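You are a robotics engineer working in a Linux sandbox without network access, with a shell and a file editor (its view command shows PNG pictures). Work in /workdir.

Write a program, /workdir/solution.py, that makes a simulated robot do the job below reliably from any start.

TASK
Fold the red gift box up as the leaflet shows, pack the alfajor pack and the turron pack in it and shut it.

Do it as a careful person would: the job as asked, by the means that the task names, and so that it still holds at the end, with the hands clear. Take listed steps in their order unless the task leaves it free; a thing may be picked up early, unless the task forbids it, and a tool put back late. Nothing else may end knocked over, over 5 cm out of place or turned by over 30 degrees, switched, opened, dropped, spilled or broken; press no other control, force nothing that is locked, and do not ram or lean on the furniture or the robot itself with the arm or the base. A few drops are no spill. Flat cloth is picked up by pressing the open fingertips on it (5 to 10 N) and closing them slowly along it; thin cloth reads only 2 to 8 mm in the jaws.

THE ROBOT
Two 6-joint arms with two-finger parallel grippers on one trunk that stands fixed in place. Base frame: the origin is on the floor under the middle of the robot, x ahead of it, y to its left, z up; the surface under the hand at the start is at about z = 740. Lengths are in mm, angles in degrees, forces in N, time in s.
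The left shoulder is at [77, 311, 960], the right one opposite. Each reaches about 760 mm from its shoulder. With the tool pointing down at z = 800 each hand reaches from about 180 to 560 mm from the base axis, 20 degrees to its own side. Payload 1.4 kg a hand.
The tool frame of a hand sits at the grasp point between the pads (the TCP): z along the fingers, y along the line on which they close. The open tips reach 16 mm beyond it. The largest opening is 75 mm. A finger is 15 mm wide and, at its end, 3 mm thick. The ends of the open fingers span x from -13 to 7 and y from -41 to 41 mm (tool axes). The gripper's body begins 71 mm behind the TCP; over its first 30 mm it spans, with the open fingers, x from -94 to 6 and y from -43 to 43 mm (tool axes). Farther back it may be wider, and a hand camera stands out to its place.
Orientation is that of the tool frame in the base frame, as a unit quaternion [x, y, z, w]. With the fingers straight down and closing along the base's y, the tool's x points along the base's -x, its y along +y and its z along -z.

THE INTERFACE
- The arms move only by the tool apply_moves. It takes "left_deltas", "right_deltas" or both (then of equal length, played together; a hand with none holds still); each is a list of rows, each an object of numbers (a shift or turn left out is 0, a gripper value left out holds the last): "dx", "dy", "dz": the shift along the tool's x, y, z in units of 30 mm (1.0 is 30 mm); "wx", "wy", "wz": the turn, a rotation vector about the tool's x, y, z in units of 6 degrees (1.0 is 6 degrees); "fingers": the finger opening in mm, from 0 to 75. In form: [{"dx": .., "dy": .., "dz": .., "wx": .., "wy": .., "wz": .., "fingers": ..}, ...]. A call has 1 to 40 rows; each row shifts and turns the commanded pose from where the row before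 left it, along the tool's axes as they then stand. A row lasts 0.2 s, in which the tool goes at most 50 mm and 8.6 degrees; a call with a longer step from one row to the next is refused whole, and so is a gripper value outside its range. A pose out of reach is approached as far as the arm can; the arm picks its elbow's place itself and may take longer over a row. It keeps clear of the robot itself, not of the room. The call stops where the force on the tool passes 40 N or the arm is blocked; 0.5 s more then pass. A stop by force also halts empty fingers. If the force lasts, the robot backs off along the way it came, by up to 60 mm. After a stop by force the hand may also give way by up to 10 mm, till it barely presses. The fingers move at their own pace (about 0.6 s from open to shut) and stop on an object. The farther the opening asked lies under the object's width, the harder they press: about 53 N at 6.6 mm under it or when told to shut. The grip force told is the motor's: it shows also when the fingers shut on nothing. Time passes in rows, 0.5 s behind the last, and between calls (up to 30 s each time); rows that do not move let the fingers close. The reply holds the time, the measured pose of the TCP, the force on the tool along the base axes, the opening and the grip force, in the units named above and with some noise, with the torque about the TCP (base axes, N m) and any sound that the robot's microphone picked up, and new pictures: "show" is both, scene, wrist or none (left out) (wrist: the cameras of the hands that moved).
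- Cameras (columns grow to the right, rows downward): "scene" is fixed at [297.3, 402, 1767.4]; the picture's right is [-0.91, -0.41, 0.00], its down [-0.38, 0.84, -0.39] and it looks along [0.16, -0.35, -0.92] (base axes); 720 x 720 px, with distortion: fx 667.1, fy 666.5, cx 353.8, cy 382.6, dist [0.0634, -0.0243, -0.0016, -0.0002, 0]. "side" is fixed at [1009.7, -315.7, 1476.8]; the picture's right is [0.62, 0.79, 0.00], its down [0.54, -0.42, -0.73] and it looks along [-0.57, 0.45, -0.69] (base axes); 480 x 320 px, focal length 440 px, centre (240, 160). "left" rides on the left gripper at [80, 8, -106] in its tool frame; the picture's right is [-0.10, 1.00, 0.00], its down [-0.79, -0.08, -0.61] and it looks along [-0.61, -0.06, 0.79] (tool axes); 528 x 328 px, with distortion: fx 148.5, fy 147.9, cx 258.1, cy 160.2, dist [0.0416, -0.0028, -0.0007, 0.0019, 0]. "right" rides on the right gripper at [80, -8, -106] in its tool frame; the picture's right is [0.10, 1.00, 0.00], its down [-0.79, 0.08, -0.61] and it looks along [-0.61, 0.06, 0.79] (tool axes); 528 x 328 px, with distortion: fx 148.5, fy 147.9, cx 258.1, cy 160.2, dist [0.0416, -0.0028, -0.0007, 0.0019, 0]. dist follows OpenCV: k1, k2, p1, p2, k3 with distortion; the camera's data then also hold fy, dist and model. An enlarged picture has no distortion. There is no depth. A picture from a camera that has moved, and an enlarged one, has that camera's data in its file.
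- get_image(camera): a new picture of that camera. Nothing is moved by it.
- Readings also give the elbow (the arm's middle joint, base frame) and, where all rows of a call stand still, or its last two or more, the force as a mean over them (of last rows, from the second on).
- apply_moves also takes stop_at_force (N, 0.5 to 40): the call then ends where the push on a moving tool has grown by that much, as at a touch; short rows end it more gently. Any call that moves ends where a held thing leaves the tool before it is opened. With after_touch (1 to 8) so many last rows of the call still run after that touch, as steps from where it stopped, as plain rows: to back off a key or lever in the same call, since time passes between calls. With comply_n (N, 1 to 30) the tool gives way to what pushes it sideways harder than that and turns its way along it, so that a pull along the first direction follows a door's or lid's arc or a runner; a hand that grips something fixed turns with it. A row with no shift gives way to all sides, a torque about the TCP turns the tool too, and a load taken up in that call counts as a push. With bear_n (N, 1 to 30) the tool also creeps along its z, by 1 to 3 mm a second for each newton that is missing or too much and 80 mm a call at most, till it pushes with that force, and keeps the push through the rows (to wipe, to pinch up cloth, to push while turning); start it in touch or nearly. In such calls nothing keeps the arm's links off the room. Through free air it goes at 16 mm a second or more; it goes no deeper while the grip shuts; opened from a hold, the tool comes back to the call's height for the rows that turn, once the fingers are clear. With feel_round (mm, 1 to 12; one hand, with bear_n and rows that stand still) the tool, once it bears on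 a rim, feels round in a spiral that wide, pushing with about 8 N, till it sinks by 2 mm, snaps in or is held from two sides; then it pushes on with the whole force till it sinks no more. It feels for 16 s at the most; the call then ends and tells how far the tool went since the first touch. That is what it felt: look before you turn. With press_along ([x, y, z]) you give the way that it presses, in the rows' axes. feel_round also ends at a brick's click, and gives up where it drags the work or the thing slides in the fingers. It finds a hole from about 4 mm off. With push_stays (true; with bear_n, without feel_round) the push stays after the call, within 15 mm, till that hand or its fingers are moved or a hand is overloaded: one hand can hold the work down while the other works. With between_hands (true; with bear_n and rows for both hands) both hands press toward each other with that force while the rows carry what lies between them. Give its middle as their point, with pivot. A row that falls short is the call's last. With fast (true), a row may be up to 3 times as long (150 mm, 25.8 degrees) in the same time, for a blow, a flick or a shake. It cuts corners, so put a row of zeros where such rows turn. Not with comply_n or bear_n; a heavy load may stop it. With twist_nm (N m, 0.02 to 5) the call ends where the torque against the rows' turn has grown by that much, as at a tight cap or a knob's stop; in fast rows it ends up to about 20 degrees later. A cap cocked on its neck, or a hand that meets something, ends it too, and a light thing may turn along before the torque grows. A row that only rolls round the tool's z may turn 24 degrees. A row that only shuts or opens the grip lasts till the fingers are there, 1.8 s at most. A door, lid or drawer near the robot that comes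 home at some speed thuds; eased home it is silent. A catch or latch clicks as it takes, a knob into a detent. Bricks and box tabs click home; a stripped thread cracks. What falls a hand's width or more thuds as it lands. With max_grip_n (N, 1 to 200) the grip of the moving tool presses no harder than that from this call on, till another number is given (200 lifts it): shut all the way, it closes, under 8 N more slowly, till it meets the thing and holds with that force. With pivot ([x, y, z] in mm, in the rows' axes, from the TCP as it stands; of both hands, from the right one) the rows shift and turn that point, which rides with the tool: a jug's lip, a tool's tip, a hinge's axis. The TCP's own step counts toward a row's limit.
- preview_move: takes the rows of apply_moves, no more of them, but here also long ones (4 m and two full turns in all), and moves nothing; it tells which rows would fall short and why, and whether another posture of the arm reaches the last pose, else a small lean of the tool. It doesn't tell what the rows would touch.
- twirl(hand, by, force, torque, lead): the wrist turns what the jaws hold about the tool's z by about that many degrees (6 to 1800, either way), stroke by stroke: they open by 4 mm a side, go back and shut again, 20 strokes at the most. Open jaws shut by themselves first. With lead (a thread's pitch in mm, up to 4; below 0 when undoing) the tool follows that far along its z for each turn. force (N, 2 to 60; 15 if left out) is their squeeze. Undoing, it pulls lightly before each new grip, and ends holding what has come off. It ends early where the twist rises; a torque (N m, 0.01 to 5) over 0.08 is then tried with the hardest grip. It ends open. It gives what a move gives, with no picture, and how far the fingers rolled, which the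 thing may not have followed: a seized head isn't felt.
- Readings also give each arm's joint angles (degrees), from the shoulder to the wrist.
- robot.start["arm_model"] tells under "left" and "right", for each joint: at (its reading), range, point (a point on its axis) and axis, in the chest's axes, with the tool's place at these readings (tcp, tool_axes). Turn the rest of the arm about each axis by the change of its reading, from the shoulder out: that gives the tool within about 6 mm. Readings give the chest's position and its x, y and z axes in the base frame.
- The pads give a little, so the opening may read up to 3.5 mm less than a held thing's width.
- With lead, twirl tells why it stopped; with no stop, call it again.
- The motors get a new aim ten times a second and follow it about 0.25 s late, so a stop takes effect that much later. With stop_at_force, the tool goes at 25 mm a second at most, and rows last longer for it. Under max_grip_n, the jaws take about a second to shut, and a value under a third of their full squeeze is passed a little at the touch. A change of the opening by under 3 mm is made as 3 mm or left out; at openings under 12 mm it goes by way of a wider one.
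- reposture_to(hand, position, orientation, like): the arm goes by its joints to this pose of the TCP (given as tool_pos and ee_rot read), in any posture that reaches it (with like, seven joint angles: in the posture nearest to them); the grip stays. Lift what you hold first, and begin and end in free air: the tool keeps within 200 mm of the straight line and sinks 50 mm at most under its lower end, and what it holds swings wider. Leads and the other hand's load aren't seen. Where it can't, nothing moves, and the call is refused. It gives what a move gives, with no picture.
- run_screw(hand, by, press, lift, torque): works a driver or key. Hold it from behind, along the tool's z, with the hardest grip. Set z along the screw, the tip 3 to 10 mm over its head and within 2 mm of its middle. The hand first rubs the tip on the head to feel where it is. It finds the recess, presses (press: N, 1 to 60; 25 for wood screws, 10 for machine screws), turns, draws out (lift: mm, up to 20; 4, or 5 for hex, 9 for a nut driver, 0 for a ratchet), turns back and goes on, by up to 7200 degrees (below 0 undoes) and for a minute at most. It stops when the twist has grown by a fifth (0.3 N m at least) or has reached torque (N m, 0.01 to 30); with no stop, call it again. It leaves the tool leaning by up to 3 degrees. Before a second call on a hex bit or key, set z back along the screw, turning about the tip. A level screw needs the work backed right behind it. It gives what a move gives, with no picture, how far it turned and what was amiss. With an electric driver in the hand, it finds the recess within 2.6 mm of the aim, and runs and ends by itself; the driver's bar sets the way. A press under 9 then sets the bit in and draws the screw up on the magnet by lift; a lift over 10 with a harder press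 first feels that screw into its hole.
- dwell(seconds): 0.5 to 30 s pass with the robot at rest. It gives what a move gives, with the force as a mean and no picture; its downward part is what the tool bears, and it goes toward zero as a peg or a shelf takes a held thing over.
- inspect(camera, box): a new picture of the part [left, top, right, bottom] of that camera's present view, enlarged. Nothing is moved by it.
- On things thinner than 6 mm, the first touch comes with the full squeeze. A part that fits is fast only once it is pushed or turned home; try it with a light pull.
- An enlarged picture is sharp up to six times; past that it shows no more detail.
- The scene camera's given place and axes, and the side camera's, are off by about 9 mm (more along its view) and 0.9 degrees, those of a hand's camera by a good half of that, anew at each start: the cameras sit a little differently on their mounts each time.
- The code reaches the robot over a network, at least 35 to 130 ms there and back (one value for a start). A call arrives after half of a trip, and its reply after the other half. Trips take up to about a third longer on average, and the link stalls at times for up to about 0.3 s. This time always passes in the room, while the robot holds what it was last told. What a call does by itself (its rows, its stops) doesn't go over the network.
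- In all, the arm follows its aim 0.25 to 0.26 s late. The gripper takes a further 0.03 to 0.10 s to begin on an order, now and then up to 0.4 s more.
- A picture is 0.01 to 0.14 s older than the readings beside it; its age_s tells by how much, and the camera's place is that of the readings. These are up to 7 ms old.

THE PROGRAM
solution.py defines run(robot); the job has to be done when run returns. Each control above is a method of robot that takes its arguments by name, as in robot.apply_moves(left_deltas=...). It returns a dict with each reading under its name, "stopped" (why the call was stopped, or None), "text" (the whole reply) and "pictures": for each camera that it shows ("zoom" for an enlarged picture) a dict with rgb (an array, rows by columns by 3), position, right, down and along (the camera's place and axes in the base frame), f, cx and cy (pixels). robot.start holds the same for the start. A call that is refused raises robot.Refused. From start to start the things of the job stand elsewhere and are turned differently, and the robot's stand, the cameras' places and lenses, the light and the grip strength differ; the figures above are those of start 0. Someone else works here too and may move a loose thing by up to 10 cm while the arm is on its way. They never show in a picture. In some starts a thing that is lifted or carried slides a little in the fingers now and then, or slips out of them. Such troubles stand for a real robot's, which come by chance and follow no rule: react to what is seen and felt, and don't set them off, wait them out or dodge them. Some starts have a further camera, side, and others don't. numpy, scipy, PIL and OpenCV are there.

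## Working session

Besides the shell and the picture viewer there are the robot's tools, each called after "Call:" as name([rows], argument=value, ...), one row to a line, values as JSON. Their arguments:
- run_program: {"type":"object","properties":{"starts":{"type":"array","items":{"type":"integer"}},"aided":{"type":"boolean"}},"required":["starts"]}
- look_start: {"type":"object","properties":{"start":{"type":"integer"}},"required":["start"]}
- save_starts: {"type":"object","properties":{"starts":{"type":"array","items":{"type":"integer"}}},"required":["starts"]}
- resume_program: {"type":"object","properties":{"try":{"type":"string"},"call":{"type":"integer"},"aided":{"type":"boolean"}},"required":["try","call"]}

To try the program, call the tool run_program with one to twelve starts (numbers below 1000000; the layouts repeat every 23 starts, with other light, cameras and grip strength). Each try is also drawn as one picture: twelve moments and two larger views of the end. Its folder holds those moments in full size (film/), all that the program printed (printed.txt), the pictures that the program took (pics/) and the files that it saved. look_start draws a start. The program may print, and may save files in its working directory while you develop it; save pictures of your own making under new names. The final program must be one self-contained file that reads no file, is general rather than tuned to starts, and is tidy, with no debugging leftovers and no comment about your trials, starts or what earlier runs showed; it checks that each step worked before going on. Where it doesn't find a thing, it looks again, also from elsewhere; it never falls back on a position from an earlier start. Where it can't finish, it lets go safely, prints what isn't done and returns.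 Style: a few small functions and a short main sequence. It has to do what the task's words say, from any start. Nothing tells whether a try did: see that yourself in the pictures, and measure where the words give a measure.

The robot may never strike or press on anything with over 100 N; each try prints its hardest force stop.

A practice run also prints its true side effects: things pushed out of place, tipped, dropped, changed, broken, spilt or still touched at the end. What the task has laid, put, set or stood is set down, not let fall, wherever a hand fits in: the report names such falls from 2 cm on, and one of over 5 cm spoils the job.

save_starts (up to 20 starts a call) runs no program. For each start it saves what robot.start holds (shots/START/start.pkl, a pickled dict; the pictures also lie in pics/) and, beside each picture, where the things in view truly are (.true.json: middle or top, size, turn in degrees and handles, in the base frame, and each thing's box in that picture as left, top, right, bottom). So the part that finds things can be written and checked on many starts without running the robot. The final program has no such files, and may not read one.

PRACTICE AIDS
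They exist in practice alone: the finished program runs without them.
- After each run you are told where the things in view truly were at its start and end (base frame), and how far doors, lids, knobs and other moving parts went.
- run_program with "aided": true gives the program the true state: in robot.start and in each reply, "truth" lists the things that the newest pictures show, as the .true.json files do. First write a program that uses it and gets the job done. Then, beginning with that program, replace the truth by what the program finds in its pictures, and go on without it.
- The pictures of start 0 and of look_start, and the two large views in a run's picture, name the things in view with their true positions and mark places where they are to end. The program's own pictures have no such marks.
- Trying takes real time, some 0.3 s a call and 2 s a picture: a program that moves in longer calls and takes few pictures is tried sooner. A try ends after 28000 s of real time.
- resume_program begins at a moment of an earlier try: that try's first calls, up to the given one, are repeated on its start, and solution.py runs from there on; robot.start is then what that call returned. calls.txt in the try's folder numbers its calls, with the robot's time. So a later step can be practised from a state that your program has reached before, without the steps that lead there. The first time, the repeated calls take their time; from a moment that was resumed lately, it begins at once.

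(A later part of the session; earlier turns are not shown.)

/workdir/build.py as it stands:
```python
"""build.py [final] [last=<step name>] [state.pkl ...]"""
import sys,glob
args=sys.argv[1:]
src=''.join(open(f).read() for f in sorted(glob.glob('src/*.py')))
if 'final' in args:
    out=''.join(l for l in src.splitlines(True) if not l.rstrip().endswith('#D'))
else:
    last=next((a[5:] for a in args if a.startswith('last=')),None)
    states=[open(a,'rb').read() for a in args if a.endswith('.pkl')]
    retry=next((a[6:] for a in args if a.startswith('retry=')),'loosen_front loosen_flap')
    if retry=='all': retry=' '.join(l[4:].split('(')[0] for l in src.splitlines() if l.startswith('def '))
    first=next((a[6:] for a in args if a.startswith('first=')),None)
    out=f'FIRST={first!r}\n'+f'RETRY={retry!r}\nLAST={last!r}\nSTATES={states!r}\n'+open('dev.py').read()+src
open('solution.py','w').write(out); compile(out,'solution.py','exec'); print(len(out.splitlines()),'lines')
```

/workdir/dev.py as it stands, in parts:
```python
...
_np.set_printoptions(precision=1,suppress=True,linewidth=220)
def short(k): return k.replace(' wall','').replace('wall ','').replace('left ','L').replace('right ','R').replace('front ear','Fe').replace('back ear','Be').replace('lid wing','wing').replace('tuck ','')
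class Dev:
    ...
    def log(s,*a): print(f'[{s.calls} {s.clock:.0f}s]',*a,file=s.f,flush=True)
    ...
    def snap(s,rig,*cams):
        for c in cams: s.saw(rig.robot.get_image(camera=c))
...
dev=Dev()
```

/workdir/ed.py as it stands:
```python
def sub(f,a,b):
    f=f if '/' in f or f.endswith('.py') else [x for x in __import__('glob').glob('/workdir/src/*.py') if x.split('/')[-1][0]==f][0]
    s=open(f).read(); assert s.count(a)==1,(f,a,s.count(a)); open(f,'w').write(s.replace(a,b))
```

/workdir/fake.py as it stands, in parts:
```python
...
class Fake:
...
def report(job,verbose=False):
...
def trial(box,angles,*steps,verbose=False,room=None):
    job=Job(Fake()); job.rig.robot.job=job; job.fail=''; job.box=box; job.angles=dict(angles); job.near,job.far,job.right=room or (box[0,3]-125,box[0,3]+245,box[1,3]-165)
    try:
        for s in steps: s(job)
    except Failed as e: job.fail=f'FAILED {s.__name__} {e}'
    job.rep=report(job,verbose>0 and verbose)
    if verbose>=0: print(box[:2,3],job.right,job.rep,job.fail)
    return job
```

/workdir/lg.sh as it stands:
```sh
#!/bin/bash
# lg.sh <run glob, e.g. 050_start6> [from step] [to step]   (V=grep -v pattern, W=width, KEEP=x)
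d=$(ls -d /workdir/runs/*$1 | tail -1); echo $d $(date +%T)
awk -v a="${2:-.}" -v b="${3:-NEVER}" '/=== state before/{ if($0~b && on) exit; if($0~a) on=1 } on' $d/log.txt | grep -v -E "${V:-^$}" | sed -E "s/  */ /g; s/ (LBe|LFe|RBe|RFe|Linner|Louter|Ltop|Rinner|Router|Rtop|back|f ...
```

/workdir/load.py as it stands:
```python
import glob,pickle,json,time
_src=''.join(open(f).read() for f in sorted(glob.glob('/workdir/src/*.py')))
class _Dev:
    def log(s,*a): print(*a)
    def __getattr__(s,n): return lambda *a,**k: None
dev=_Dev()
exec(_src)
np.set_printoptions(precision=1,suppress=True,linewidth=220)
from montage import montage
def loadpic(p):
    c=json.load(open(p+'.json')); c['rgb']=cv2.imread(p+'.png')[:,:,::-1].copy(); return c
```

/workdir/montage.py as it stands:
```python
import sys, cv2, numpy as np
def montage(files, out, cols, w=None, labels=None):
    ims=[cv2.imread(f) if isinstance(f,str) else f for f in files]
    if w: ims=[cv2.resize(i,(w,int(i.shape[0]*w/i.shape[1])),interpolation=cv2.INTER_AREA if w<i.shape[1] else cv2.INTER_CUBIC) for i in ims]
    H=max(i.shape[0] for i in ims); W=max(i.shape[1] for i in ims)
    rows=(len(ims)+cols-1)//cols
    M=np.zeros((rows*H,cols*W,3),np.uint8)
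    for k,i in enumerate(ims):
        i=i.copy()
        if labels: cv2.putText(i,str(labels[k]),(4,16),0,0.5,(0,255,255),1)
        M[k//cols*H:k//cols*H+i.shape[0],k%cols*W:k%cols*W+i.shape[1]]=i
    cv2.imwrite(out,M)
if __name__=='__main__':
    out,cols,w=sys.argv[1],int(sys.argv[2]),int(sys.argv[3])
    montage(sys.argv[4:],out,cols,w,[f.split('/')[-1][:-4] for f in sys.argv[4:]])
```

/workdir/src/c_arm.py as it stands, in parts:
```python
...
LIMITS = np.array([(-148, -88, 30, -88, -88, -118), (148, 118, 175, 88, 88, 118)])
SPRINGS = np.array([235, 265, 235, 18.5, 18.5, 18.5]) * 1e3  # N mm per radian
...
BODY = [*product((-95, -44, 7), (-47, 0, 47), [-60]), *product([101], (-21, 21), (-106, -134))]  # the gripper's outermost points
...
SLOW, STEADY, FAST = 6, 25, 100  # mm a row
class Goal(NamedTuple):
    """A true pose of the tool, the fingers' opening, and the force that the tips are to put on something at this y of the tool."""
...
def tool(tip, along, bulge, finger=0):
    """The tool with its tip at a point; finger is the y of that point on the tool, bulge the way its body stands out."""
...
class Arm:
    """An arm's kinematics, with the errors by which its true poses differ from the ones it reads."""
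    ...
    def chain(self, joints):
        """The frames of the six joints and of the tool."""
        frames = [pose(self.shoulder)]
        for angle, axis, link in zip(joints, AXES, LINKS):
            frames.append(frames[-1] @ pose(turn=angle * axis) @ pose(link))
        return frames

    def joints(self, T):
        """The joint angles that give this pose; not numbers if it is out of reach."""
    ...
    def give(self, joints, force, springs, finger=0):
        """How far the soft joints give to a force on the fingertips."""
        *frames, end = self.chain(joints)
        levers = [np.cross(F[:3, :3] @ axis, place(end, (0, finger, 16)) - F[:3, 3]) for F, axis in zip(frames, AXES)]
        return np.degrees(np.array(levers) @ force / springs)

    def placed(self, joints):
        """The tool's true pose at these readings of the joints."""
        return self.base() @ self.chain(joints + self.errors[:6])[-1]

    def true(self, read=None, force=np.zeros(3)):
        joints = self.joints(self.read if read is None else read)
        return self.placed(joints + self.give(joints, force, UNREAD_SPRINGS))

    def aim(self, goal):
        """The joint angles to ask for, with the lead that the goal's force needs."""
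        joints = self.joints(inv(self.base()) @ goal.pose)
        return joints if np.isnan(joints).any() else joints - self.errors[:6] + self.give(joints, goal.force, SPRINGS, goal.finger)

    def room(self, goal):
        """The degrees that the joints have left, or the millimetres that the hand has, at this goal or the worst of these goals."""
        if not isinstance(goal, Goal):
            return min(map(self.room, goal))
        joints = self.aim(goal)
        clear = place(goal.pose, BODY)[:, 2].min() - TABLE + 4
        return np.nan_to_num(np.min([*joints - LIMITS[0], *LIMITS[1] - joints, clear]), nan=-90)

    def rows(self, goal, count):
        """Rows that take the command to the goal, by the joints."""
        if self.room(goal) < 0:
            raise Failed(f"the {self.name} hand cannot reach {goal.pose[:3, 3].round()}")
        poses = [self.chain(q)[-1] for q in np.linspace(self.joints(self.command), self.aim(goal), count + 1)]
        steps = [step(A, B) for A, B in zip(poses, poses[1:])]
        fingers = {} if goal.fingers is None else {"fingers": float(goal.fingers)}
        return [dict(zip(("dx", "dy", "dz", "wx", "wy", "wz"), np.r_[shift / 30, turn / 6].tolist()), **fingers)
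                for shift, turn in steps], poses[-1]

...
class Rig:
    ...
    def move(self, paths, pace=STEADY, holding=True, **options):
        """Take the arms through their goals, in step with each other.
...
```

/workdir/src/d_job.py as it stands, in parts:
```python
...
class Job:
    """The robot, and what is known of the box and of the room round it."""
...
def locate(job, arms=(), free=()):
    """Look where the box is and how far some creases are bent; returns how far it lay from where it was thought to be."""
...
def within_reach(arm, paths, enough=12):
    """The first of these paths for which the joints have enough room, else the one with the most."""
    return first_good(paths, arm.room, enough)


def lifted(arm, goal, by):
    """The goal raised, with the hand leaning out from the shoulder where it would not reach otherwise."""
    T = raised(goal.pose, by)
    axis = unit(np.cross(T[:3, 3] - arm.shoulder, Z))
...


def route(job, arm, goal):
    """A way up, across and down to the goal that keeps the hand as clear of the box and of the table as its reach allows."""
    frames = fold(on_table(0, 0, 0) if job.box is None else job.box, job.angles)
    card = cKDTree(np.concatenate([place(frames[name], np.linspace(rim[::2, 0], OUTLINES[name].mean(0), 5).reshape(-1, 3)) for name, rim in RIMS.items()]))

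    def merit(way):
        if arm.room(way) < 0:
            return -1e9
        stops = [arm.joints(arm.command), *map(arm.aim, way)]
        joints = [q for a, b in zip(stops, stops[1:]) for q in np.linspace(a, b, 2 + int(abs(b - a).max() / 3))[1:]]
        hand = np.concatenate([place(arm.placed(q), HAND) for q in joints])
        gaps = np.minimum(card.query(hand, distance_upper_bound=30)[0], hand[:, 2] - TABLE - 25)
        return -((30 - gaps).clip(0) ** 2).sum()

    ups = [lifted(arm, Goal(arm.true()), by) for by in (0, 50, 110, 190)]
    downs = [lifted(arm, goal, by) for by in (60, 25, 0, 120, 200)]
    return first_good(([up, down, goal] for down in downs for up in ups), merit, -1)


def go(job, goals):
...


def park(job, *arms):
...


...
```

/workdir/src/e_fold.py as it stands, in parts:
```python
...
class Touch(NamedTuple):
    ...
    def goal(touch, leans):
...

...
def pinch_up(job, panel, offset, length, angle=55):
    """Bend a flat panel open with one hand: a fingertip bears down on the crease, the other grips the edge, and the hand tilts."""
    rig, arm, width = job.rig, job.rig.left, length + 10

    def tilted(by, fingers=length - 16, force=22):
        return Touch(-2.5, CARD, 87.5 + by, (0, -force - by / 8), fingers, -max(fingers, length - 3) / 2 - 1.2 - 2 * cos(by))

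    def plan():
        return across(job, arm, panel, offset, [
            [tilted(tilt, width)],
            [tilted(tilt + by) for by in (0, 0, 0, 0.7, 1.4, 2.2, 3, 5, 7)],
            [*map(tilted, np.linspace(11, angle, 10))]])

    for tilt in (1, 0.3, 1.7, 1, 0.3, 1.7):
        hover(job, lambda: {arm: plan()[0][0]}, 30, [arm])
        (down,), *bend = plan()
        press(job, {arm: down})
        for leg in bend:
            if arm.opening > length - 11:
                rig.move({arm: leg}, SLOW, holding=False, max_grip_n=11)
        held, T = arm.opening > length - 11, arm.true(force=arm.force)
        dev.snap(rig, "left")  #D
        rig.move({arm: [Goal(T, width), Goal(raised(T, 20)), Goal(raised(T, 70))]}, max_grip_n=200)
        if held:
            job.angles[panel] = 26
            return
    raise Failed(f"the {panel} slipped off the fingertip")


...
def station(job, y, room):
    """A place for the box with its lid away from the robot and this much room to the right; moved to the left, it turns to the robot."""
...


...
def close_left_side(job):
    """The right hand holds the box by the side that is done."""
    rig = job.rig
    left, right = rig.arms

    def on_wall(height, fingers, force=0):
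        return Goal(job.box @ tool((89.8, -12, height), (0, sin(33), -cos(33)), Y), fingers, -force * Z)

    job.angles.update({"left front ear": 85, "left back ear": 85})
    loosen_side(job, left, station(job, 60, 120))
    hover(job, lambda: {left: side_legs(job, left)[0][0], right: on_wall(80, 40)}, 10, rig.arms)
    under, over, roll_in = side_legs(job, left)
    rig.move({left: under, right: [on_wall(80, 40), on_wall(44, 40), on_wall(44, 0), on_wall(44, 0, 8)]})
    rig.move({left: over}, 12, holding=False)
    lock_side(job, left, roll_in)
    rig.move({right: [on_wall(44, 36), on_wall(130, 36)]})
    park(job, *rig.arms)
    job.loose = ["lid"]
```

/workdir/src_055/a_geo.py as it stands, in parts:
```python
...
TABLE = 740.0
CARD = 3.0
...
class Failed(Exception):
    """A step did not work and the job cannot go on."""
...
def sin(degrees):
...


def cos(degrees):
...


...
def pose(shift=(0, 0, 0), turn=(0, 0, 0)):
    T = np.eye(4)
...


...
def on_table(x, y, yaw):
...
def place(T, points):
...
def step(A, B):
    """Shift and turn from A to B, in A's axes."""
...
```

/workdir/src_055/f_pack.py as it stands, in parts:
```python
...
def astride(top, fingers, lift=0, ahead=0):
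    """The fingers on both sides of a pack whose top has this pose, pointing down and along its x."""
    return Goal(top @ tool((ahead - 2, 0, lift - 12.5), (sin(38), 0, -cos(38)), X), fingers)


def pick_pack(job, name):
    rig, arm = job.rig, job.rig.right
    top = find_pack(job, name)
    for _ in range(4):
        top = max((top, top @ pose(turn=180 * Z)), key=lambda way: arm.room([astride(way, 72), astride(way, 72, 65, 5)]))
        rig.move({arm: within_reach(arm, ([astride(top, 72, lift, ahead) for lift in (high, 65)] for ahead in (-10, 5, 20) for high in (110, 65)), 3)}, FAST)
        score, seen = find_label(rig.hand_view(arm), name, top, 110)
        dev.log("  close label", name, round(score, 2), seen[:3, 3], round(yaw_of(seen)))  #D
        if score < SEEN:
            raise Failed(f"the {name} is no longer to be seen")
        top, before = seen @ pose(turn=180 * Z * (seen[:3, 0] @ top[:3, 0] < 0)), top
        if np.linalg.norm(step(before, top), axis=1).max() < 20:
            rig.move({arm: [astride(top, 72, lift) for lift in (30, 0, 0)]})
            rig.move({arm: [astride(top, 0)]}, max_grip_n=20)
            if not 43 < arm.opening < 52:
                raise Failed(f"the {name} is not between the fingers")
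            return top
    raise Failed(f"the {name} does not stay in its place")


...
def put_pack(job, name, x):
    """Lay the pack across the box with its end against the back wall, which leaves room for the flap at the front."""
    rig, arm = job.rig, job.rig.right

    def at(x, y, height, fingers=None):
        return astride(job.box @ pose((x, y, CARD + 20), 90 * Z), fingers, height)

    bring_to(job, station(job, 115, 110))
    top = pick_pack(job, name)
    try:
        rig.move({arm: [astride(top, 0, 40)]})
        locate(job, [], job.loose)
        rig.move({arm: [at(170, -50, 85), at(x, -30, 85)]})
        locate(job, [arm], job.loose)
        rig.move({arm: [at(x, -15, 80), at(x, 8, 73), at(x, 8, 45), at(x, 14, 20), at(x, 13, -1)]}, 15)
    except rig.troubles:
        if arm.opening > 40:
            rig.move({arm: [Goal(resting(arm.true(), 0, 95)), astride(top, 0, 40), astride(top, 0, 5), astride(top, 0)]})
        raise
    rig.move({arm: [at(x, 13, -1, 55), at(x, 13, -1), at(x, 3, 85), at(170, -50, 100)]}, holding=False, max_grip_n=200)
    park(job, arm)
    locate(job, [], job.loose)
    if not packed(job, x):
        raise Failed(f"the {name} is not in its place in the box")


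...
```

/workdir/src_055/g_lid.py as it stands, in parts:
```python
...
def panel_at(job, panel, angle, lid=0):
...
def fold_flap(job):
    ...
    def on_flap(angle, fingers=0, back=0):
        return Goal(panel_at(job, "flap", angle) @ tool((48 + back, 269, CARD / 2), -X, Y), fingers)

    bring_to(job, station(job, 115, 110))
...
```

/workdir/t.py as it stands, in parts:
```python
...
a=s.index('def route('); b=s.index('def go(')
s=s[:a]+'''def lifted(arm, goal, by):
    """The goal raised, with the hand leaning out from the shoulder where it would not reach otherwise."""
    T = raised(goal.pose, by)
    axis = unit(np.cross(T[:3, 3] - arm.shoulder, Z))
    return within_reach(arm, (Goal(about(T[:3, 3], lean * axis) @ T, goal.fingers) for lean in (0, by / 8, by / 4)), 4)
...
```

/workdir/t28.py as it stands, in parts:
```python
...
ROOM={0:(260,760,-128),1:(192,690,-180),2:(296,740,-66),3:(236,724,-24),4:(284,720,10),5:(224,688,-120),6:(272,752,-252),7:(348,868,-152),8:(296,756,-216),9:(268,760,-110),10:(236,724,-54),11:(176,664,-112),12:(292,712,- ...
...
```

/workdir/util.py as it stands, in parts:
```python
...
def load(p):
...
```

```bash
cd /workdir && export OMP_NUM_THREADS=1 && cat >> fake.py <<'E'
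def bear_down(job,paths):
    job.rig.move({arm:[g._replace(force=0*g.force) for g in p] for arm,p in paths.items()})
    assert all(a.room(g)>0 for a,g in paths.items()); return True
E
cat > t51.py <<'E'
exec(open('load.py').read())
exec([l for l in open('t28.py') if l.startswith('ROOM')][0])
arm=Arm('right',-1)
def way_in(box,x,lean=38):
    return [Goal(box @ pose((x, y, CARD + 20), 90 * Z)@tool((-2,0,height-15),(sin(lean),0,-cos(lean)),X)) for x, y, height in ((170,-50,85),(x,-30,85),(x,-15,80),(x,8,73),(x,8,45),(x,14,20),(x,13,-1))]
class J: pass
for n in range(23):
    j=J(); j.near,j.far,j.right=ROOM[n]
    print(n,station(j,115,110)[:2,3],station(j,70,110)[:2,3],[[round(float(min(arm.room(way_in(station(j,y,110)@pose(turn=t*Z),x)) for x in(-31,31)))) for y in (115,70)] for t in (0,10,20)])
b=on_table(435,115,-85)
print([ (round(arm.room(g)),arm.aim(g).round()) for g in way_in(b,-31)])
E
python3 t51.py; ./lg.sh 053_start11 pack_alfajor | head -24
```

```text
0 [435. 115.] [435.  70.] [[20, 41], [31, 46], [39, 46]]
1 [435. 115.] [435.  70.] [[20, 41], [31, 46], [39, 46]]
2 [435. 115.] [435.  70.] [[20, 41], [31, 46], [39, 46]]
3 [435. 115.] [435.  86.] [[20, 36], [31, 44], [39, 46]]
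4 [435. 120.] [435. 120.] [[18, 22], [29, 32], [37, 39]]
5 [435. 115.] [435.  70.] [[20, 41], [31, 46], [39, 46]]
6 [435. 115.] [435.  70.] [[20, 41], [31, 46], [39, 46]]
7 [435. 115.] [435.  70.] [[20, 41], [31, 46], [39, 46]]
8 [435. 115.] [435.  70.] [[20, 41], [31, 46], [39, 46]]
9 [435. 115.] [435.  70.] [[20, 41], [31, 46], [39, 46]]
10 [435. 115.] [435.  70.] [[20, 41], [31, 46], [39, 46]]
11 [435. 115.] [435.  70.] [[20, 41], [31, 46], [39, 46]]
12 [435. 115.] [435.  70.] [[20, 41], [31, 46], [39, 46]]
13 [435. 115.] [435.  70.] [[20, 41], [31, 46], [39, 46]]
14 [435. 115.] [435.  70.] [[20, 41], [31, 46], [39, 46]]
15 [435. 139.] [435. 139.] [[5, 11], [21, 24], [30, 32]]
16 [435. 115.] [435.  70.] [[20, 41], [31, 46], [39, 46]]
17 [435. 115.] [435.  70.] [[20, 41], [31, 46], [39, 46]]
18 [435. 115.] [435.  70.] [[20, 41], [31, 46], [39, 46]]
19 [435. 115.] [435.  70.] [[20, 41], [31, 46], [39, 46]]
20 [435. 115.] [435.  70.] [[20, 41], [31, 46], [39, 46]]
21 [435. 115.] [435.  70.] [[20, 41], [31, 46], [39, 46]]
22 [405. 115.] [405.  70.] [[29, 42], [39, 45], [46, 46]]
[(55, array([ 42.,  19., 120.,  10.,  22.,  31.])), (31, array([59., 53., 61., 41., 30., 47.])), (27, array([57., 56., 57., 41., 29., 46.])), (20, array([56., 61., 50., 43., 28., 44.])), (23, array([56., 62., 53., 38., 28., 44.])), (23, array([55., 65., 53., 35., 28., 43.])), (24, array([55., 67., 54., 32., 28., 43.]))]
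/workdir/runs/053_start11 03:02:30
[276 466s] === state before pack_alfajor call 276
[277 466s] truth ([450.0, 62.0, 741.0], -86.0, 0) Linner=94 Ltop=85
[277 466s] scene fit [442.8 60.6] -86.0 [205, 206] {'lid': 0}
[278 468s] L tip [229.5 479.2 957.5] off [-1. -3.6 -2.5] F [-1.3 -0.7 -1. ] w 30.2
[278 468s] R tip [234.3 -483. 953. ] off [3.8 -0.2 -7. ] F [-0.4 -0.8 0.4] w 35.8
[279 471s] L tip [380.8 79.7 826.2] off [0.1 -0.6 -1.3] F [0. -0.1 0.6] w 54.3
[280 471s] truth ([450.0, 62.0, 741.0], -86.0, 0) Linner=94 Ltop=85 Rinner=98 Rtop=82
[280 471s] scene fit [442.5 60.6] -86.1 [194, 193] {'lid': 0}
[281 471s] truth ([450.0, 62.0, 741.0], -86.0, 0) Linner=94 Ltop=85 Rinner=98 Rtop=82
[281 471s] hand fit [444.8 58.7] -85.8 131 {'lid': -1}
[282 475s] L tip [385. 76.3 771.9] off [1.4 -2. -0.6] F [0.4 0.1 0.8] w 2.1
[283 478s] L tip [377.6 131.5 772.4] off [4. -2.2 -0.1] F [1.1 -2.3 4.5] w 2.1
[284 478s] truth ([447.0, 120.0, 742.0], -85.0, 1) Linner=94 Ltop=85 Rinner=98 Rtop=82
[286 481s] L tip [335.1 128.3 835.9] off [2.6 -1.8 -4.6] F [1.1 -0.9 -0.4] w 30.1
[287 483s] L tip [228.1 482.6 955.9] off [-2.4 -0.2 -4.1] F [-1.1 -0.5 -0.3] w 30.1
[288 483s] truth ([446.0, 120.0, 741.0], -85.0, 0) Linner=94 Ltop=85
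[288 483s] scene label alfajor 0.76 [419. -187.3 768. ] 104
[289 488s] R tip [427.7 -198.4 817. ] off [5.8 0.6 -3.5] F [0.5 -0.9 0. ] w 71.8
[290 488s] truth ([446.0, 120.0, 741.0], -85.0, 0) Ltop=85 Rinner=98 Rtop=82
[290 488s] close label alfajor 0.79 [418. -189.6 768. ] 104
[291 490s] R tip [421.9 -191. 749.7] off [3.4 0.5 -5.8] F [0.6 0. -0.5] w 71.8
[292 492s] R tip [420.7 -190.6 749.5] off [2.2 1. -6. ] F [-0.4 0.1 1.3] w 47.7
[293 493s] R tip [419.1 -191.1 787.4] off [0.6 0.5 -8.1] F [-0.4 0. -2.6] w 47.7
```

```bash
cd /workdir && export OMP_NUM_THREADS=1 && cat > t52.py <<'E'
exec(open('fake.py').read())
from multiprocessing import Pool
Fake.hold=lambda s,h: 30 if s.lid else min(s.w[h],66)
Fake.lid=False
bring_to=lambda *a:None
ANG={f"{s} {p}":90 for s in('left','right') for p in ("outer", "top", "inner", "front ear", "back ear")}|dict(back=89,front=89,lid=0,flap=0)
def f(a):
    x,y,yaw=a; job=Job(Fake()); F=job.rig.robot; F.job=job; job.box=on_table(x,y,yaw); job.angles=dict(ANG); job.near,job.far,job.right=200,760,-200; out=[]
    for s in (fold_flap,fold_wings,lead_wings_in,shut_lid):
        F.track=[]; F.lid=s is shut_lid
        try: s(job)
        except Failed as e: out.append(f'FAILED {s.__name__} {e}'); break
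        r=report(job); out.append(r[:r.index(' at')])
    return f'{a} '+' '.join(out)
with Pool(2) as p: print('\n'.join(p.map(f,[(x,y,yaw) for x in (405,435) for y in (30,60,85,115,140) for yaw in (-90,-85,-80)])))
E
python3 t52.py
```

```text
(405, 30, -90) FAILED fold_flap the right hand cannot reach [437. -34. 914.]
(405, 30, -85) [  1 261 300 744  99 105] [  1 261 254 150  58  71] [ 11 266 238 325  99  63] [  6 246 255 248  52  30]
(405, 30, -80) FAILED fold_flap the right hand cannot reach [459. -76. 937.]
(405, 60, -90) [  2 261 300 717  99 105] [  6 261 262 150  58  70] [  5 283 252 326  99  63] [  6 246 257 244  52  30]
(405, 60, -85) [  5 261 300 717  99 105] [  5 261 254 150  58  71] [ 10 266 238 326  99  63] [  6 246 255 246  52  30]
(405, 60, -80) [  0 261 300 715  99 105] [  0 259 246 150  58  71] [  7 250 223 326  99  63] [  6 246 255 249  51  30]
(405, 85, -90) [  3 261 300 693  99 105] [ 12 261 262 150  58  69] [  8 283 252 328  99  63] [  6 246 257 244  52  30]
(405, 85, -85) [  7 261 300 694  99 105] [  9 261 254 150  58  71] [  8 266 238 327  99  63] [  5 246 255 244  52  30]
(405, 85, -80) [  4 261 300 693  99 105] [  4 259 246 150  58  71] [  5 250 223 326  99  63] [  6 246 255 246  52  30]
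(405, 115, -90) [  6 261 300 665  99 105] [  5 261 261 149  58  69] [  4 283 252 329  99  63] [  6 246 256 271  55  30]
(405, 115, -85) [  9 261 300 665  99 105] [ 11 261 254 150  58  70] [  9 266 238 328  99  63] [  6 246 256 269  55  30]
(405, 115, -80) [  8 261 300 665  99 105] [  8 259 246 150  58  71] [  5 250 223 328  99  63] [  6 246 257 270  55  30]
(405, 140, -90) [  8 261 300 641  99 105] [  5 261 262 149  58  69] FAILED lead_wings_in the left hand cannot reach [398. 258. 867.]
(405, 140, -85) [ 11 261 300 642  99 105] [  7 261 254 150  58  70] [  6 266 238 330  99  63] [  6 246 256 271  55  30]
(405, 140, -80) [ 11 261 300 641  99 105] [  6 259 246 150  58  71] [  6 250 223 329  99  63] [  6 246 257 269  55  30]
(435, 30, -90) [  5 261 300 751  99 105] [  6 261 292 150  58  71] [  8 313 282 327  99  63] [  6 246 287 245  52  30]
(435, 30, -85) [  0 261 300 750  99 105] [  0 261 284 150  58  71] [  8 296 268 327  99  63] [  6 246 285 248  51  30]
(435, 30, -80) FAILED fold_flap the right hand cannot reach [489. -76. 937.]
(435, 60, -90) [  7 261 300 726  99 105] [ 10 261 292 150  58  70] [ 11 313 282 328  99  63] [  6 246 287 244  52  30]
(435, 60, -85) [  4 261 300 725  99 105] [  4 261 284 150  58  71] [ 12 296 268 328  99  63] [  6 246 285 245  52  30]
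(435, 60, -80) FAILED fold_flap the right hand cannot reach [489. -46. 937.]
(435, 85, -90) [  8 261 300 703  99 105] [  8 261 292 150  58  70] [  5 313 282 329  99  63] [  6 246 286 270  55  30]
(435, 85, -85) [  8 261 300 704  99 105] [  6 261 284 150  58  71] [  5 296 268 328  99  63] [  6 246 286 270  55  30]
(435, 85, -80) [  2 261 300 702  99 105] [  2 261 276 150  58  72] [ 12 280 253 328  99  63] [  6 246 287 272  55  30]
(435, 115, -90) [ 11 261 300 675  99 105] [  6 261 292 149  58  70] [  3 313 282 330  99  63] [  6 246 286 271  55  30]
(435, 115, -85) [ 12 261 300 676  99 105] [ 11 261 284 150  58  71] [  7 296 268 330  99  63] [  6 246 286 269  55  30]
(435, 115, -80) [  6 261 300 676  99 105] FAILED fold_wings the right hand cannot reach [518.   3. 933.]
(435, 140, -90) [ 13 261 300 652  99 105] [  0 261 292 149  58  70] FAILED lead_wings_in the left hand cannot reach [483. 279. 926.]
(435, 140, -85) [ 13 261 300 653  99 105] [  5 261 284 150  58  71] [  4 296 268 331  99  63] [  6 246 287 294  56  30]
(435, 140, -80) [  9 261 300 654  99 105] FAILED fold_wings the right hand cannot reach [518.  28. 933.]
```

```bash
cd /workdir && export OMP_NUM_THREADS=1 && cat > t53.py <<'E'
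exec(open('fake.py').read())
import sys
Fake.hold=lambda s,h: 30 if s.lid else min(s.w[h],66)
Fake.lid=False
bring_to=lambda *a:None
ANG={f"{s} {p}":90 for s in('left','right') for p in ("outer", "top", "inner", "front ear", "back ear")}|dict(back=89,front=89,lid=0,flap=0)
LIMITS0=LIMITS.copy()
def f(a):
    x,y,yaw=a; job=Job(Fake()); F=job.rig.robot; F.job=job; job.box=on_table(x,y,yaw); job.angles=dict(ANG); job.near,job.far,job.right=200,760,-200; out=[]
    for s in (fold_flap,fold_wings,lead_wings_in,shut_lid):
        F.track=[]; F.lid=s is shut_lid
        try: s(job)
        except Failed as e: print(f'FAILED {s.__name__} {e}')
        best={}
        for n,who,T,w,box,angles in F.track:
            for arm in job.rig.arms:
                q=arm.joints(T[arm.name]); r=np.minimum(q-LIMITS[0],LIMITS[1]-q)
                if r.min()<best.get((n,arm.name[0]),(15,))[0]: best[n,arm.name[0]]=(r.min(),who,q.round())
        for k,v in best.items(): print('  ',k,round(v[0]),*v[1:])
for a in eval(sys.argv[1]): print(a); f(a)
E
python3 t53.py "[(435,115,-85),(435,60,-85)]"
```

```text
(435, 115, -85)
   (1, 'l') 13 fold_flap/hover/go:r [ 47.   5. 100.  75.   0.   0.]
   (1, 'r') 13 fold_flap/hover/go:r [-47.   5. 100.  75.   0.   0.]
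   (2, 'l') 13 f/fold_flap:r [ 47.   5. 100.  75.   0.   0.]
   (3, 'l') 13 f/fold_flap/crease:r [ 47.   5. 100.  75.   0.   0.]
   (3, 'r') 14 f/fold_flap/crease:r [  26.   52.  112.  -74.  -69. -104.]
   (4, 'l') 13 f/fold_flap/crease:r [ 47.   5. 100.  75.   0.   0.]
   (4, 'r') 12 f/fold_flap/crease:r [ 19.  41. 116. -67. -76. -61.]
   (5, 'l') 13 f/fold_flap/let_go:r [ 47.   5. 100.  75.   0.   0.]
   (5, 'r') 12 f/fold_flap/let_go:r [ 19.  40. 116. -65. -76. -61.]
   (6, 'l') 11 fold_wings/hover/go:lr [ 7. 29. 70. 77. 54. 94.]
   (6, 'r') 12 fold_wings/hover/go:lr [ 19.  28. 111. -49. -76. -61.]
   (13, 'l') 7 lead_wings_in/hover/go:lr [ 11.  28.  74.  81.  59. 101.]
   (14, 'l') 12 f/lead_wings_in/forks:lr [ 10.  35.  78.  76.  57. 100.]
   (27, 'l') 6 shut_lid/park/go:l [47. -1. 92. 82. -0. -0.]
   (28, 'l') 13 shut_lid/side_look/go:r [ 47.   5. 100.  75.   0.  -0.]
   (29, 'l') 13 shut_lid/park/go:r [ 47.   5. 100.  75.   0.  -0.]
   (29, 'r') 6 shut_lid/park/go:r [-47.  -1.  92.  82.  -0.   0.]
(435, 60, -85)
   (1, 'l') 13 fold_flap/hover/go:r [ 47.   5. 100.  75.   0.   0.]
   (1, 'r') 10 fold_flap/hover/go:r [ 17.  33.  88. -30. -78.   1.]
   (2, 'l') 13 f/fold_flap:r [ 47.   5. 100.  75.   0.   0.]
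   (2, 'r') 10 f/fold_flap:r [ 17.  41.  96. -47. -78.   1.]
   (3, 'l') 13 f/fold_flap/crease:r [ 47.   5. 100.  75.   0.   0.]
   (3, 'r') 10 f/fold_flap/crease:r [ 17.  43.  99. -52. -78.  -4.]
   (4, 'l') 13 f/fold_flap/crease:r [ 47.   5. 100.  75.   0.   0.]
   (4, 'r') 4 f/fold_flap/crease:r [ 11.  39. 120. -69. -84. -61.]
   (5, 'l') 13 f/fold_flap/let_go:r [ 47.   5. 100.  75.   0.   0.]
   (5, 'r') 4 f/fold_flap/let_go:r [ 11.  38. 120. -68. -84. -61.]
   (6, 'l') 11 fold_wings/hover/go:lr [-1. 32. 65. 77. 52. 80.]
   (6, 'r') 4 fold_wings/hover/go:lr [ 11.  18. 111. -39. -84. -61.]
   (13, 'l') 12 lead_wings_in/hover/go:lr [ 3. 29. 72. 76. 57. 85.]
   (20, 'r') 14 shut_lid/hover/go:r [ 43.  40.  44.  69. -20. -50.]
   (21, 'r') 13 f/shut_lid:r [ 43.  52.  43.  71. -19. -50.]
   (27, 'l') 6 shut_lid/park/go:l [47. -1. 92. 82.  0. -0.]
   (28, 'l') 13 shut_lid/side_look/go:r [ 47.   5. 100.  75.   0.  -0.]
   (29, 'l') 13 shut_lid/park/go:r [ 47.   5. 100.  75.   0.  -0.]
   (29, 'r') 6 shut_lid/park/go:r [-47.  -1.  92.  82.  -0.  -0.]
```

```bash
cd /workdir && export OMP_NUM_THREADS=1 && python3 - <<'E'
from ed import sub
sub('c','''    def rows(self, goal, count):
        """Rows that take the command to the goal, by the joints."""
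        if self.room(goal) < 0:
            raise Failed(f"the {self.name} hand cannot reach {goal.pose[:3, 3].round()}")
        poses = [self.chain(q)[-1] for q in np.linspace(self.joints(self.command), self.aim(goal), count + 1)]
''','''    def reach(self, goal):
        """The joint angles for a goal. Just outside the arm's range the fingertips keep their place, and the hand turns as it must."""
        def miss(joints):
            shift, turn = step(goal.pose @ pose(16 * Z), self.placed(joints - self.give(joints, goal.force, SPRINGS, goal.finger)) @ pose(16 * Z))
            return np.r_[shift, turn / 4]

        if self.room(goal) > 0:
            return self.aim(goal)
        fit = least_squares(miss, LIMITS.mean(0), bounds=LIMITS)
        dev.log("  stretched", self.name, fit.x, fit.fun * (1, 1, 1, 4, 4, 4))  #D
        if abs(fit.fun).max() > 3 or place(goal.pose, BODY)[:, 2].min() < TABLE - 4:
            raise Failed(f"the {self.name} hand cannot reach {goal.pose[:3, 3].round()}")
        return fit.x

    def rows(self, goal, count):
        """Rows that take the command to the goal, by the joints."""
        poses = [self.chain(q)[-1] for q in np.linspace(self.joints(self.command), self.reach(goal), count + 1)]
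''')
sub('d','''        if arm.room(way) < 0:
            return -1e9
        stops = [arm.joints(arm.command), *map(arm.aim, way)]
''','''        if arm.room(way) < 0:
            return arm.room(way) - 1e9
        stops = [arm.joints(arm.command), *map(arm.aim, way)]
''')
sub('d','''    ups = [lifted(arm, Goal(arm.true()), by) for by in (0, 50, 110, 190)]
''','''    goal = goal._replace(pose=arm.placed(arm.reach(goal).clip(*LIMITS + [[1], [-1]])))
    ups = [lifted(arm, Goal(arm.true()), by) for by in (0, 50, 110, 190)]
''')
sub('g','''        return Goal(panel_at(job, "flap", angle) @ tool((48 + back, 269, CARD / 2), -X, Y), fingers)
''','''        return Goal(panel_at(job, "flap", angle) @ tool((48, 267, CARD / 2), (-cos(18), -sin(18), 0), Y) @ pose(-back * Z), fingers)
''')
s=open('src/g_lid.py').read().replace('station(job, 115, 110)','station(job, 65, 115)'); open('src/g_lid.py','w').write(s)
sub('e','station(job, 60, 120)','station(job, 65, 115)')
s=open('src/f_pack.py').read()
sub('f','lift - 12.5','lift - 14.5')
sub('f',s[s.index('    bring_to(job, station(job, 115, 110))'):s.index('    park(job, arm)\n    locate')],'''    bring_to(job, station(job, 65, 115))
    top = pick_pack(job, name)
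    way_back = [astride(top, 0, lift) for lift in (40, 5, 0)]
    try:
        rig.move({arm: way_back[:1]})
        locate(job, [], job.loose)
        way_back.insert(0, at(170, -50, 85))
        rig.move({arm: [way_back[0], at(x, -30, 85)]})
        way_back.insert(0, at(x, -30, 85))
        locate(job, [arm], job.loose)
        rig.move({arm: [at(x, -15, 80), at(x, 8, 73), at(x, 8, 45), at(x, 14, 20), at(x, 13, -1)]}, 15)
    except rig.troubles:
        if arm.opening > 40:
            rig.move({arm: way_back})
        raise
    rig.move({arm: [at(x, 13, -1, 55), at(x, 13, -1), at(x, 3, 85), at(170, -50, 100)]}, holding=False, max_grip_n=200)
''')
sub('f','''        rig.move({arm: within_reach(arm, ([astride(top, 72, lift, ahead) for lift in (high, 65)] for ahead in (-10, 5, 20) for high in (110, 65)), 3)}, FAST)
''','''        go(job, {arm: within_reach(arm, (astride(top, 72, 65, ahead) for ahead in (-10, 5, 20)), 3)})
''')
# lock_side: stop when the inner wall does not go in
sub('e','''    dev.snap(rig, "left")  #D
    for _ in range(2):
        if rig.clicks == clicks:
''','''    dev.snap(rig, "left")  #D
    for _ in range(2):
        if rig.clicks == clicks:
''')
E
python3 t52.py; time python3 t28.py "range(23)"
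```

```text
(405, 30, -90) [  0 261 300 715  99 111] [ 12 261 262 150  58  70] [ 13 283 252 326  99  63] [  5 246 256 245  52  30]
(405, 30, -85) [  0 261 300 719  99 109] [ 12 261 254 150  58  71] [ 11 266 238 325  99  63] [  6 246 255 248  52  30]
(405, 30, -80) [  0 261 300 719  99 108] [ 13 259 246 150  58  71] [  9 250 223 325  99  63] [  6 246 255 251  51  30]
(405, 60, -90) [  0 261 300 686  99 110] [  6 261 262 150  58  70] [  5 283 252 326  99  63] [  6 246 257 244  52  30]
(405, 60, -85) [  0 261 300 690  99 108] [ 13 261 254 150  58  71] [ 10 266 238 326  99  63] [  6 246 255 246  52  30]
(405, 60, -80) [  0 261 300 693  99 107] [ 12 259 246 150  58  71] [  7 250 223 326  99  63] [  6 246 255 249  51  30]
(405, 85, -90) [  0 261 300 662  99 109] [ 12 261 262 150  58  69] [  8 283 252 328  99  63] [  6 246 257 244  52  30]
(405, 85, -85) [  0 261 300 666  99 107] [ 10 261 254 150  58  71] [  8 266 238 327  99  63] [  5 246 255 244  52  30]
(405, 85, -80) [  0 261 300 669  99 105] [ 11 259 246 150  58  71] [  5 250 223 326  99  63] [  6 246 255 246  52  30]
(405, 115, -90) [  0 261 300 633  99 107] [  5 261 261 149  58  69] [  4 283 252 329  99  63] [  6 246 256 271  55  30]
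(405, 115, -85) [  0 261 300 638  99 105] [ 11 261 254 150  58  70] [  9 266 238 328  99  63] [  6 246 256 269  55  30]
(405, 115, -80) [  0 261 300 641  99 103] [  9 259 246 150  58  71] [  5 250 223 328  99  63] [  6 246 257 270  55  30]
(405, 140, -90) [  0 261 300 609  99 104] [  5 261 262 149  58  69] [  0 283 252 330  99  63] [  0 246 257 274  55  30]
(405, 140, -85) [  0 261 300 614  99 102] [  7 261 254 150  58  70] [  6 266 238 330  99  63] [  6 246 256 271  55  30]
(405, 140, -80) [  0 261 300 617  99 101] [  6 259 246 150  58  71] [  6 250 223 329  99  63] [  6 246 257 269  55  30]
(435, 30, -90) [  0 261 300 720  99 108] [  7 261 292 150  58  71] [  8 313 282 327  99  63] [  6 246 287 245  52  30]
(435, 30, -85) [  0 261 300 725  99 107] [ 13 261 284 150  58  71] [  8 296 268 327  99  63] [  6 246 285 248  51  30]
(435, 30, -80) [  0 261 300 725  99 105] [  5 261 276 150  58  72] [  7 280 253 327  99  63] [  6 246 285 251  51  30]
(435, 60, -90) [  0 261 300 692  99 107] [ 13 261 292 150  58  70] [ 11 313 282 328  99  63] [  6 246 287 244  52  30]
(435, 60, -85) [  0 261 300 697  99 105] [ 11 261 284 150  58  71] [ 12 296 268 328  99  63] [  6 246 285 245  52  30]
(435, 60, -80) [  0 261 300 700  99 104] [  5 261 276 150  58  72] [ 13 280 253 327  99  63] [  6 246 287 275  55  30]
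(435, 85, -90) [  0 261 300 668  99 105] [  8 261 292 150  58  70] [  5 313 282 329  99  63] [  6 246 286 270  55  30]
(435, 85, -85) [  0 261 300 673  99 104] [  6 261 284 150  58  71] [  5 296 268 328  99  63] [  6 246 286 270  55  30]
(435, 85, -80) [  0 261 300 678  99 102] [  5 261 276 150  58  72] [ 12 280 253 328  99  63] [  6 246 287 272  55  30]
(435, 115, -90) [  0 261 300 639  99 103] [  6 261 292 149  58  70] [  3 313 282 330  99  63] [  6 246 286 271  55  30]
(435, 115, -85) [  0 261 300 645  99 101] [ 11 261 284 150  58  71] [  7 296 268 330  99  63] [  6 246 286 269  55  30]
(435, 115, -80) [  0 261 300 649  99 100] [  0 261 276 150  58  71] [  8 280 253 329  99  63] [  6 246 289 293  56  30]
(435, 140, -90) [  0 261 300 615  99 100] [  0 261 292 149  58  70] [  0 313 282 331  99  63] [  0 246 287 297  56  30]
(435, 140, -85) [  1 261 300 621  99  99] [  5 261 284 150  58  71] [  4 296 268 331  99  63] [  6 246 287 294  56  30]
(435, 140, -80) [  3 261 300 626  99  99] [  0 261 276 150  58  71] [ 10 280 253 330  99  63] [  6 246 289 293  56  30]
0 t=389 loosen_front [  6 168 250 527  99   6]; raise_front_wall [  6 246 228 174  11  30]; fold_left_ears [  6 168 221 340  99  27]; fold_flap [  0 261 300 692  99 105]
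1 t=398 loosen_front [  6 168 210 305  99   5]; raise_front_wall [  6 246 229 174  11  30]; fold_left_ears [  6 168 223 340  99  27]; fold_flap [  0 261 300 692  99 105]
2 t=404 raise_front_wall [  6 246 250 173  11  30]; fold_left_ears [  6 168 206 348  99  27]; fold_right_ears [  4 246 245 353  99  27]; fold_flap [  0 261 300 692  99 105]
3 t=392 raise_front_wall [  6 246 229 174  11  30]; fold_left_ears [  6 168 176 357  99  27]; fold_right_ears [  4 246 206 356  99  27]; close_right_side [  6 205 226 251  40  20]; fold_flap [  0 261 300 669  99 103]
4 t=389 loosen_front [  6 205 264 518  99  12]; raise_front_wall [  6 246 238 174  11  30]; fold_left_ears [  5 168 164 365  99  27]; fold_flap [  1 261 300 640  99  99]; fold_wings [  0 261 278 150  58  71]
5 t=391 raise_front_wall [  6 246 229 174  11  30]; fold_left_ears [  6 168 223 340  99  27]; fold_flap [  0 261 300 692  99 105]
6 t=402 loosen_front [  6 168 192 395  99   5]; raise_front_wall [  6 246 229 174  11  30]; fold_left_ears [  6 168 223 340  99  27]; fold_flap [  0 261 300 692  99 105]
7 t=390 raise_front_wall [  6 246 300 172  10  30]; pack_alfajor [  4 205 226 455  99  40]; fold_flap [  0 261 300 692  99 105]
8 t=389 loosen_front [  6 205 233 538  99   3]; raise_front_wall [  6 246 250 173  11  30]; fold_left_ears [  6 168 232 340  99  27]; fold_flap [  0 261 300 692  99 105]
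9 t=389 raise_front_wall [  6 246 229 174  11  30]; fold_left_ears [  6 168 223 341  99  27]; fold_flap [  0 261 300 692  99 105]
10 t=388 raise_front_wall [  6 246 229 174  11  30]; fold_left_ears [  6 168 202 351  99  27]; fold_right_ears [  4 246 239 353  99  27]; fold_flap [  0 261 300 692  99 105]
11 t=397 loosen_front [  6 168 173 309  99   5]; raise_front_wall [  6 246 229 174  11  30]; fold_left_ears [  6 168 223 340  99  27]; fold_flap [  0 261 300 692  99 105]
12 t=393 raise_front_wall [  6 246 246 173  11  30]; fold_left_ears [  6 168 232 340  99  27]; fold_flap [  0 261 300 692  99 105]
13 t=390 loosen_front [  6 205 192 528  99   5]; raise_front_wall [  6 246 229 174  11  30]; fold_left_ears [  6 168 223 340  99  27]; fold_flap [  0 261 300 692  99 105]
14 t=392 loosen_front [  6 205 175 300  99   5]; raise_front_wall [  6 246 229 174  11  30]; fold_left_ears [  6 168 223 340  99  27]; fold_flap [  0 261 300 692  99 105]
15 t=392 raise_front_wall [  6 246 229 174  11  30]; fold_left_ears [  6 168 164 365  99  27]; fold_flap [  3 261 300 623  99  99]; fold_wings [  0 261 275 150  58  71]
16 t=392 raise_front_wall [  6 246 258 173  11  30]; fold_left_ears [  6 168 232 340  99  27]; fold_flap [  0 261 300 692  99 105]
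17 t=391 raise_front_wall [  6 246 229 174  11  30]; fold_left_ears [  6 168 223 340  99  27]; fold_flap [  0 261 300 692  99 105]
18 t=399 raise_front_wall [  6 246 234 174  11  30]; fold_left_ears [  6 168 226 340  99  27]; fold_flap [  0 261 300 692  99 105]
19 t=389 raise_front_wall [  6 246 229 174  11  30]; fold_left_ears [  6 168 223 340  99  27]; fold_flap [  0 261 300 692  99 105]
20 t=399 loosen_front [  6 168 166 446  99   5]; raise_front_wall [  6 246 229 174  11  30]; fold_left_ears [  6 168 223 340  99  27]; fold_flap [  0 261 300 692  99 105]
21 t=400 raise_front_wall [  6 246 290 173  10  30]; fold_left_ears [  6 168 206 349  99  27]; fold_right_ears [  4 246 244 353  99  27]; fold_flap [  0 261 300 692  99 105]
22 t=388 loosen_front [  6 205 161 510  99   7]; raise_front_wall [  6 246 200 174  11  30]; fold_left_ears [  6 168 193 334  99  27]; close_right_side [  8 168 200 251  39  20]; fold_flap [  0 261 300 686  99 108]
real	2m30.538s
user	4m46.174s
sys	0m0.297s
```

```bash
cd /workdir && export OMP_NUM_THREADS=1 && python3 t53.py "[(435,65,-85)]" | grep flap; cat > t54.py <<'E'
exec(open('fake.py').read())
P=pickle.load(open('packs.pkl','rb'))
exec([l for l in open('t28.py') if l.startswith('ROOM')][0])
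for n in (8,20):
    trial(P[n][0],{},loosen_front,verbose=2,room=ROOM[n])
E
python3 t54.py
```

```text
   (1, 'l') 13 fold_flap/hover/go:r [ 47.   5. 100.  75.   0.   0.]
   (1, 'r') 13 fold_flap/hover/go:r [-47.   5. 100.  75.   0.   0.]
   (2, 'l') 13 f/fold_flap:r [ 47.   5. 100.  75.   0.   0.]
   (3, 'l') 13 f/fold_flap/crease:r [ 47.   5. 100.  75.   0.   0.]
   (3, 'r') 0 f/fold_flap/crease:r [  24.   48.  128.  -88.  -53. -102.]
   (4, 'l') 13 f/fold_flap/crease:r [ 47.   5. 100.  75.   0.   0.]
   (4, 'r') 4 f/fold_flap/crease:r [ 25.  44. 129. -84. -53. -97.]
   (5, 'l') 13 f/fold_flap/let_go:r [ 47.   5. 100.  75.   0.   0.]
    1 lay_out/slide_blank/go:lr [ 13 205 300 610  99  60]
    2 lay_out/slide_blank/press:lr [ 28 492 300 610  99  41]
    3 lay_out/slide_blank/press:lr [ 29 492 300 610  99  35]
    4 lay_out/slide_blank/bear_down:lr [ 29 396 253 586  99  33]
    5 lay_out/slide_blank/bear_down:lr [ 30 375 233 538  99  35]
    6 loosen_front/lay_out/slide_blank:lr [ 20 435 297 538  99  39]
    7 loosen_front/park/go:r [  6 246 300 538  99 125]
    8 pinch_up/hover/go:l [ 13 261 300 555  99 107]
    9 loosen_front/pinch_up/press:l [ 13 261 300 559  99  83]
    10 loosen_front/pinch_up/press:l [ 13 261 300 563  99  77]
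    11 loosen_front/pinch_up:l [ 13 261 300 565  99  55] l.floor l.front
    12 loosen_front/pinch_up:l [ 13 261 271 598  99   3] l.floor
    13 loosen_front/pinch_up:l [ 13 261 271 719  99   4] l.floor
[552.  96.] -216 [  6 205 233 538  99   3] at [ 7  1  5  6  1 12] t=23 
    1 lay_out/slide_blank/go:lr [ 13 168 300 577  99  60]
    2 lay_out/slide_blank/press:lr [ 28 532 300 577  99  41]
    3 lay_out/slide_blank/press:lr [ 28 532 300 577  99  35]
    4 lay_out/slide_blank/bear_down:lr [ 28 433 290 570  99  33]
    5 lay_out/slide_blank/bear_down:lr [ 26 335 191 527  99  34]
    6 lay_out/slide_blank/bear_down:lr [ 23 311 166 485  99  21]
    7 loosen_front/lay_out/slide_blank:lr [ 19 311 166 484  99  24]
    8 lay_out/slide_blank/go:lr [ 10 311 166 446  99  60]
    9 lay_out/slide_blank/press:lr [ 28 420 284 446  99  41]
    10 lay_out/slide_blank/press:lr [ 29 420 284 446  99  35]
    11 lay_out/slide_blank/bear_down:lr [ 29 425 288 455  99  33]
    12 lay_out/slide_blank/bear_down:lr [ 29 398 257 573  99  33]
    13 lay_out/slide_blank/bear_down:lr [ 27 334 192 586  99  35]
    14 loosen_front/lay_out/slide_blank:lr [ 21 334 192 586  99  39]
    15 loosen_front/park/go:r [  6 246 193 586  99 125]
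    16 pinch_up/hover/go:l [ 13 261 193 549  99 107]
    17 loosen_front/pinch_up/press:l [ 13 261 291 552  99  83]
    18 loosen_front/pinch_up/press:l [ 13 261 291 556  99  77]
    19 loosen_front/pinch_up:l [ 13 261 286 558  99  57] l.floor l.front
    20 loosen_front/pinch_up:l [ 13 261 250 591  99   5] l.floor
    21 loosen_front/pinch_up:l [ 13 261 250 716  99   5] l.floor
[408. 120.] -192 [  6 168 166 446  99   5] at [15  1  6  9  1 20] t=35 
```

```bash
cd /workdir && export OMP_NUM_THREADS=1 && python3 - <<'E'
from ed import sub
sub('g','''tool((48, 267, CARD / 2), (-cos(18), -sin(18), 0), Y)''','''tool((48, 268, CARD / 2), (-cos(7), -sin(7), 0), Y)''')
E
python3 t53.py "[(435,65,-85),(435,65,-80),(435,65,-90),(435,139,-80),(405,65,-85)]" | grep -E "flap|^\(" | grep -v "'l')"; python3 build.py retry=all
```

```text
(435, 65, -85)
   (1, 'r') 13 fold_flap/hover/go:r [ 18.  36.  84.  -0. -75. -27.]
   (2, 'r') 13 f/fold_flap:r [ 18.  36.  85.  -2. -75. -27.]
   (3, 'r') 1 f/fold_flap/crease:r [  21.   51.  122.  -87.  -67. -100.]
   (4, 'r') 5 f/fold_flap/crease:r [ 21.  48. 123. -83. -67. -95.]
   (5, 'r') 13 f/fold_flap/let_go:r [ 14.  29. 125. -51. -75. -74.]
(435, 65, -80)
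   (1, 'r') 9 fold_flap/hover/go:r [ 18.  42.  70.  20. -79. -40.]
   (2, 'r') 9 f/fold_flap:r [ 18.  45.  77.   9. -79. -40.]
   (3, 'r') 3 f/fold_flap/crease:r [ 20.  53. 117. -85. -73. -98.]
   (4, 'r') 8 f/fold_flap/crease:r [ 13.  33. 117. -40. -80. -81.]
   (5, 'r') 8 f/fold_flap/let_go:r [ 13.  30. 116. -36. -80. -81.]
(435, 65, -90)
   (1, 'r') 13 fold_flap/hover/go:r [-47.   5. 100.  75.   0.   0.]
   (3, 'r') 0 f/fold_flap/crease:r [  22.   49.  127.  -88.  -61. -101.]
   (4, 'r') 4 f/fold_flap/crease:r [ 22.  46. 127. -84. -61. -96.]
(435, 139, -80)
   (1, 'r') 13 fold_flap/hover/go:r [-47.   5. 100.  75.   0.   0.]
   (3, 'r') 11 f/fold_flap/crease:r [  29.   55.  108.  -77.  -64. -100.]
   (4, 'r') 15 f/fold_flap/crease:r [ 29.  53. 109. -73. -64. -95.]
(405, 65, -85)
   (1, 'r') 13 fold_flap/hover/go:r [-47.   5. 100.  75.   0.   0.]
   (2, 'r') 14 f/fold_flap:r [ 19.  34. 100. -17. -74. -25.]
   (3, 'r') 0 f/fold_flap/crease:r [  23.   47.  130.  -88.  -66. -102.]
   (4, 'r') 3 f/fold_flap/crease:r [ 23.  44. 130. -85. -66. -97.]
   (5, 'r') 14 f/fold_flap/let_go:r [ 15.  25. 132. -56. -74. -73.]
1596 lines
```

```bash
cd /workdir && export OMP_NUM_THREADS=1 && python3 - <<'E'
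from ed import sub
sub('g','''tool((48, 268, CARD / 2), (-cos(7), -sin(7), 0), Y) @ pose(-back * Z)''','''tool((48 + back, 269, CARD / 2), -X, Y)''')
E
python3 t53.py "[(435,65,-85)]" | grep -E "flap|^\(" | grep -v "'l')"; python3 build.py retry=all
```

```text
(435, 65, -85)
   (1, 'r') 10 fold_flap/hover/go:r [ 17.  38.  94. -41. -78.   1.]
   (2, 'r') 10 f/fold_flap:r [ 17.  42.  95. -47. -78.   1.]
   (3, 'r') 10 f/fold_flap/crease:r [ 17.  43.  99. -52. -78.  -4.]
   (4, 'r') 5 f/fold_flap/crease:r [ 12.  39. 120. -69. -83. -61.]
   (5, 'r') 5 f/fold_flap/let_go:r [ 12.  38. 120. -67. -83. -61.]
1596 lines
```

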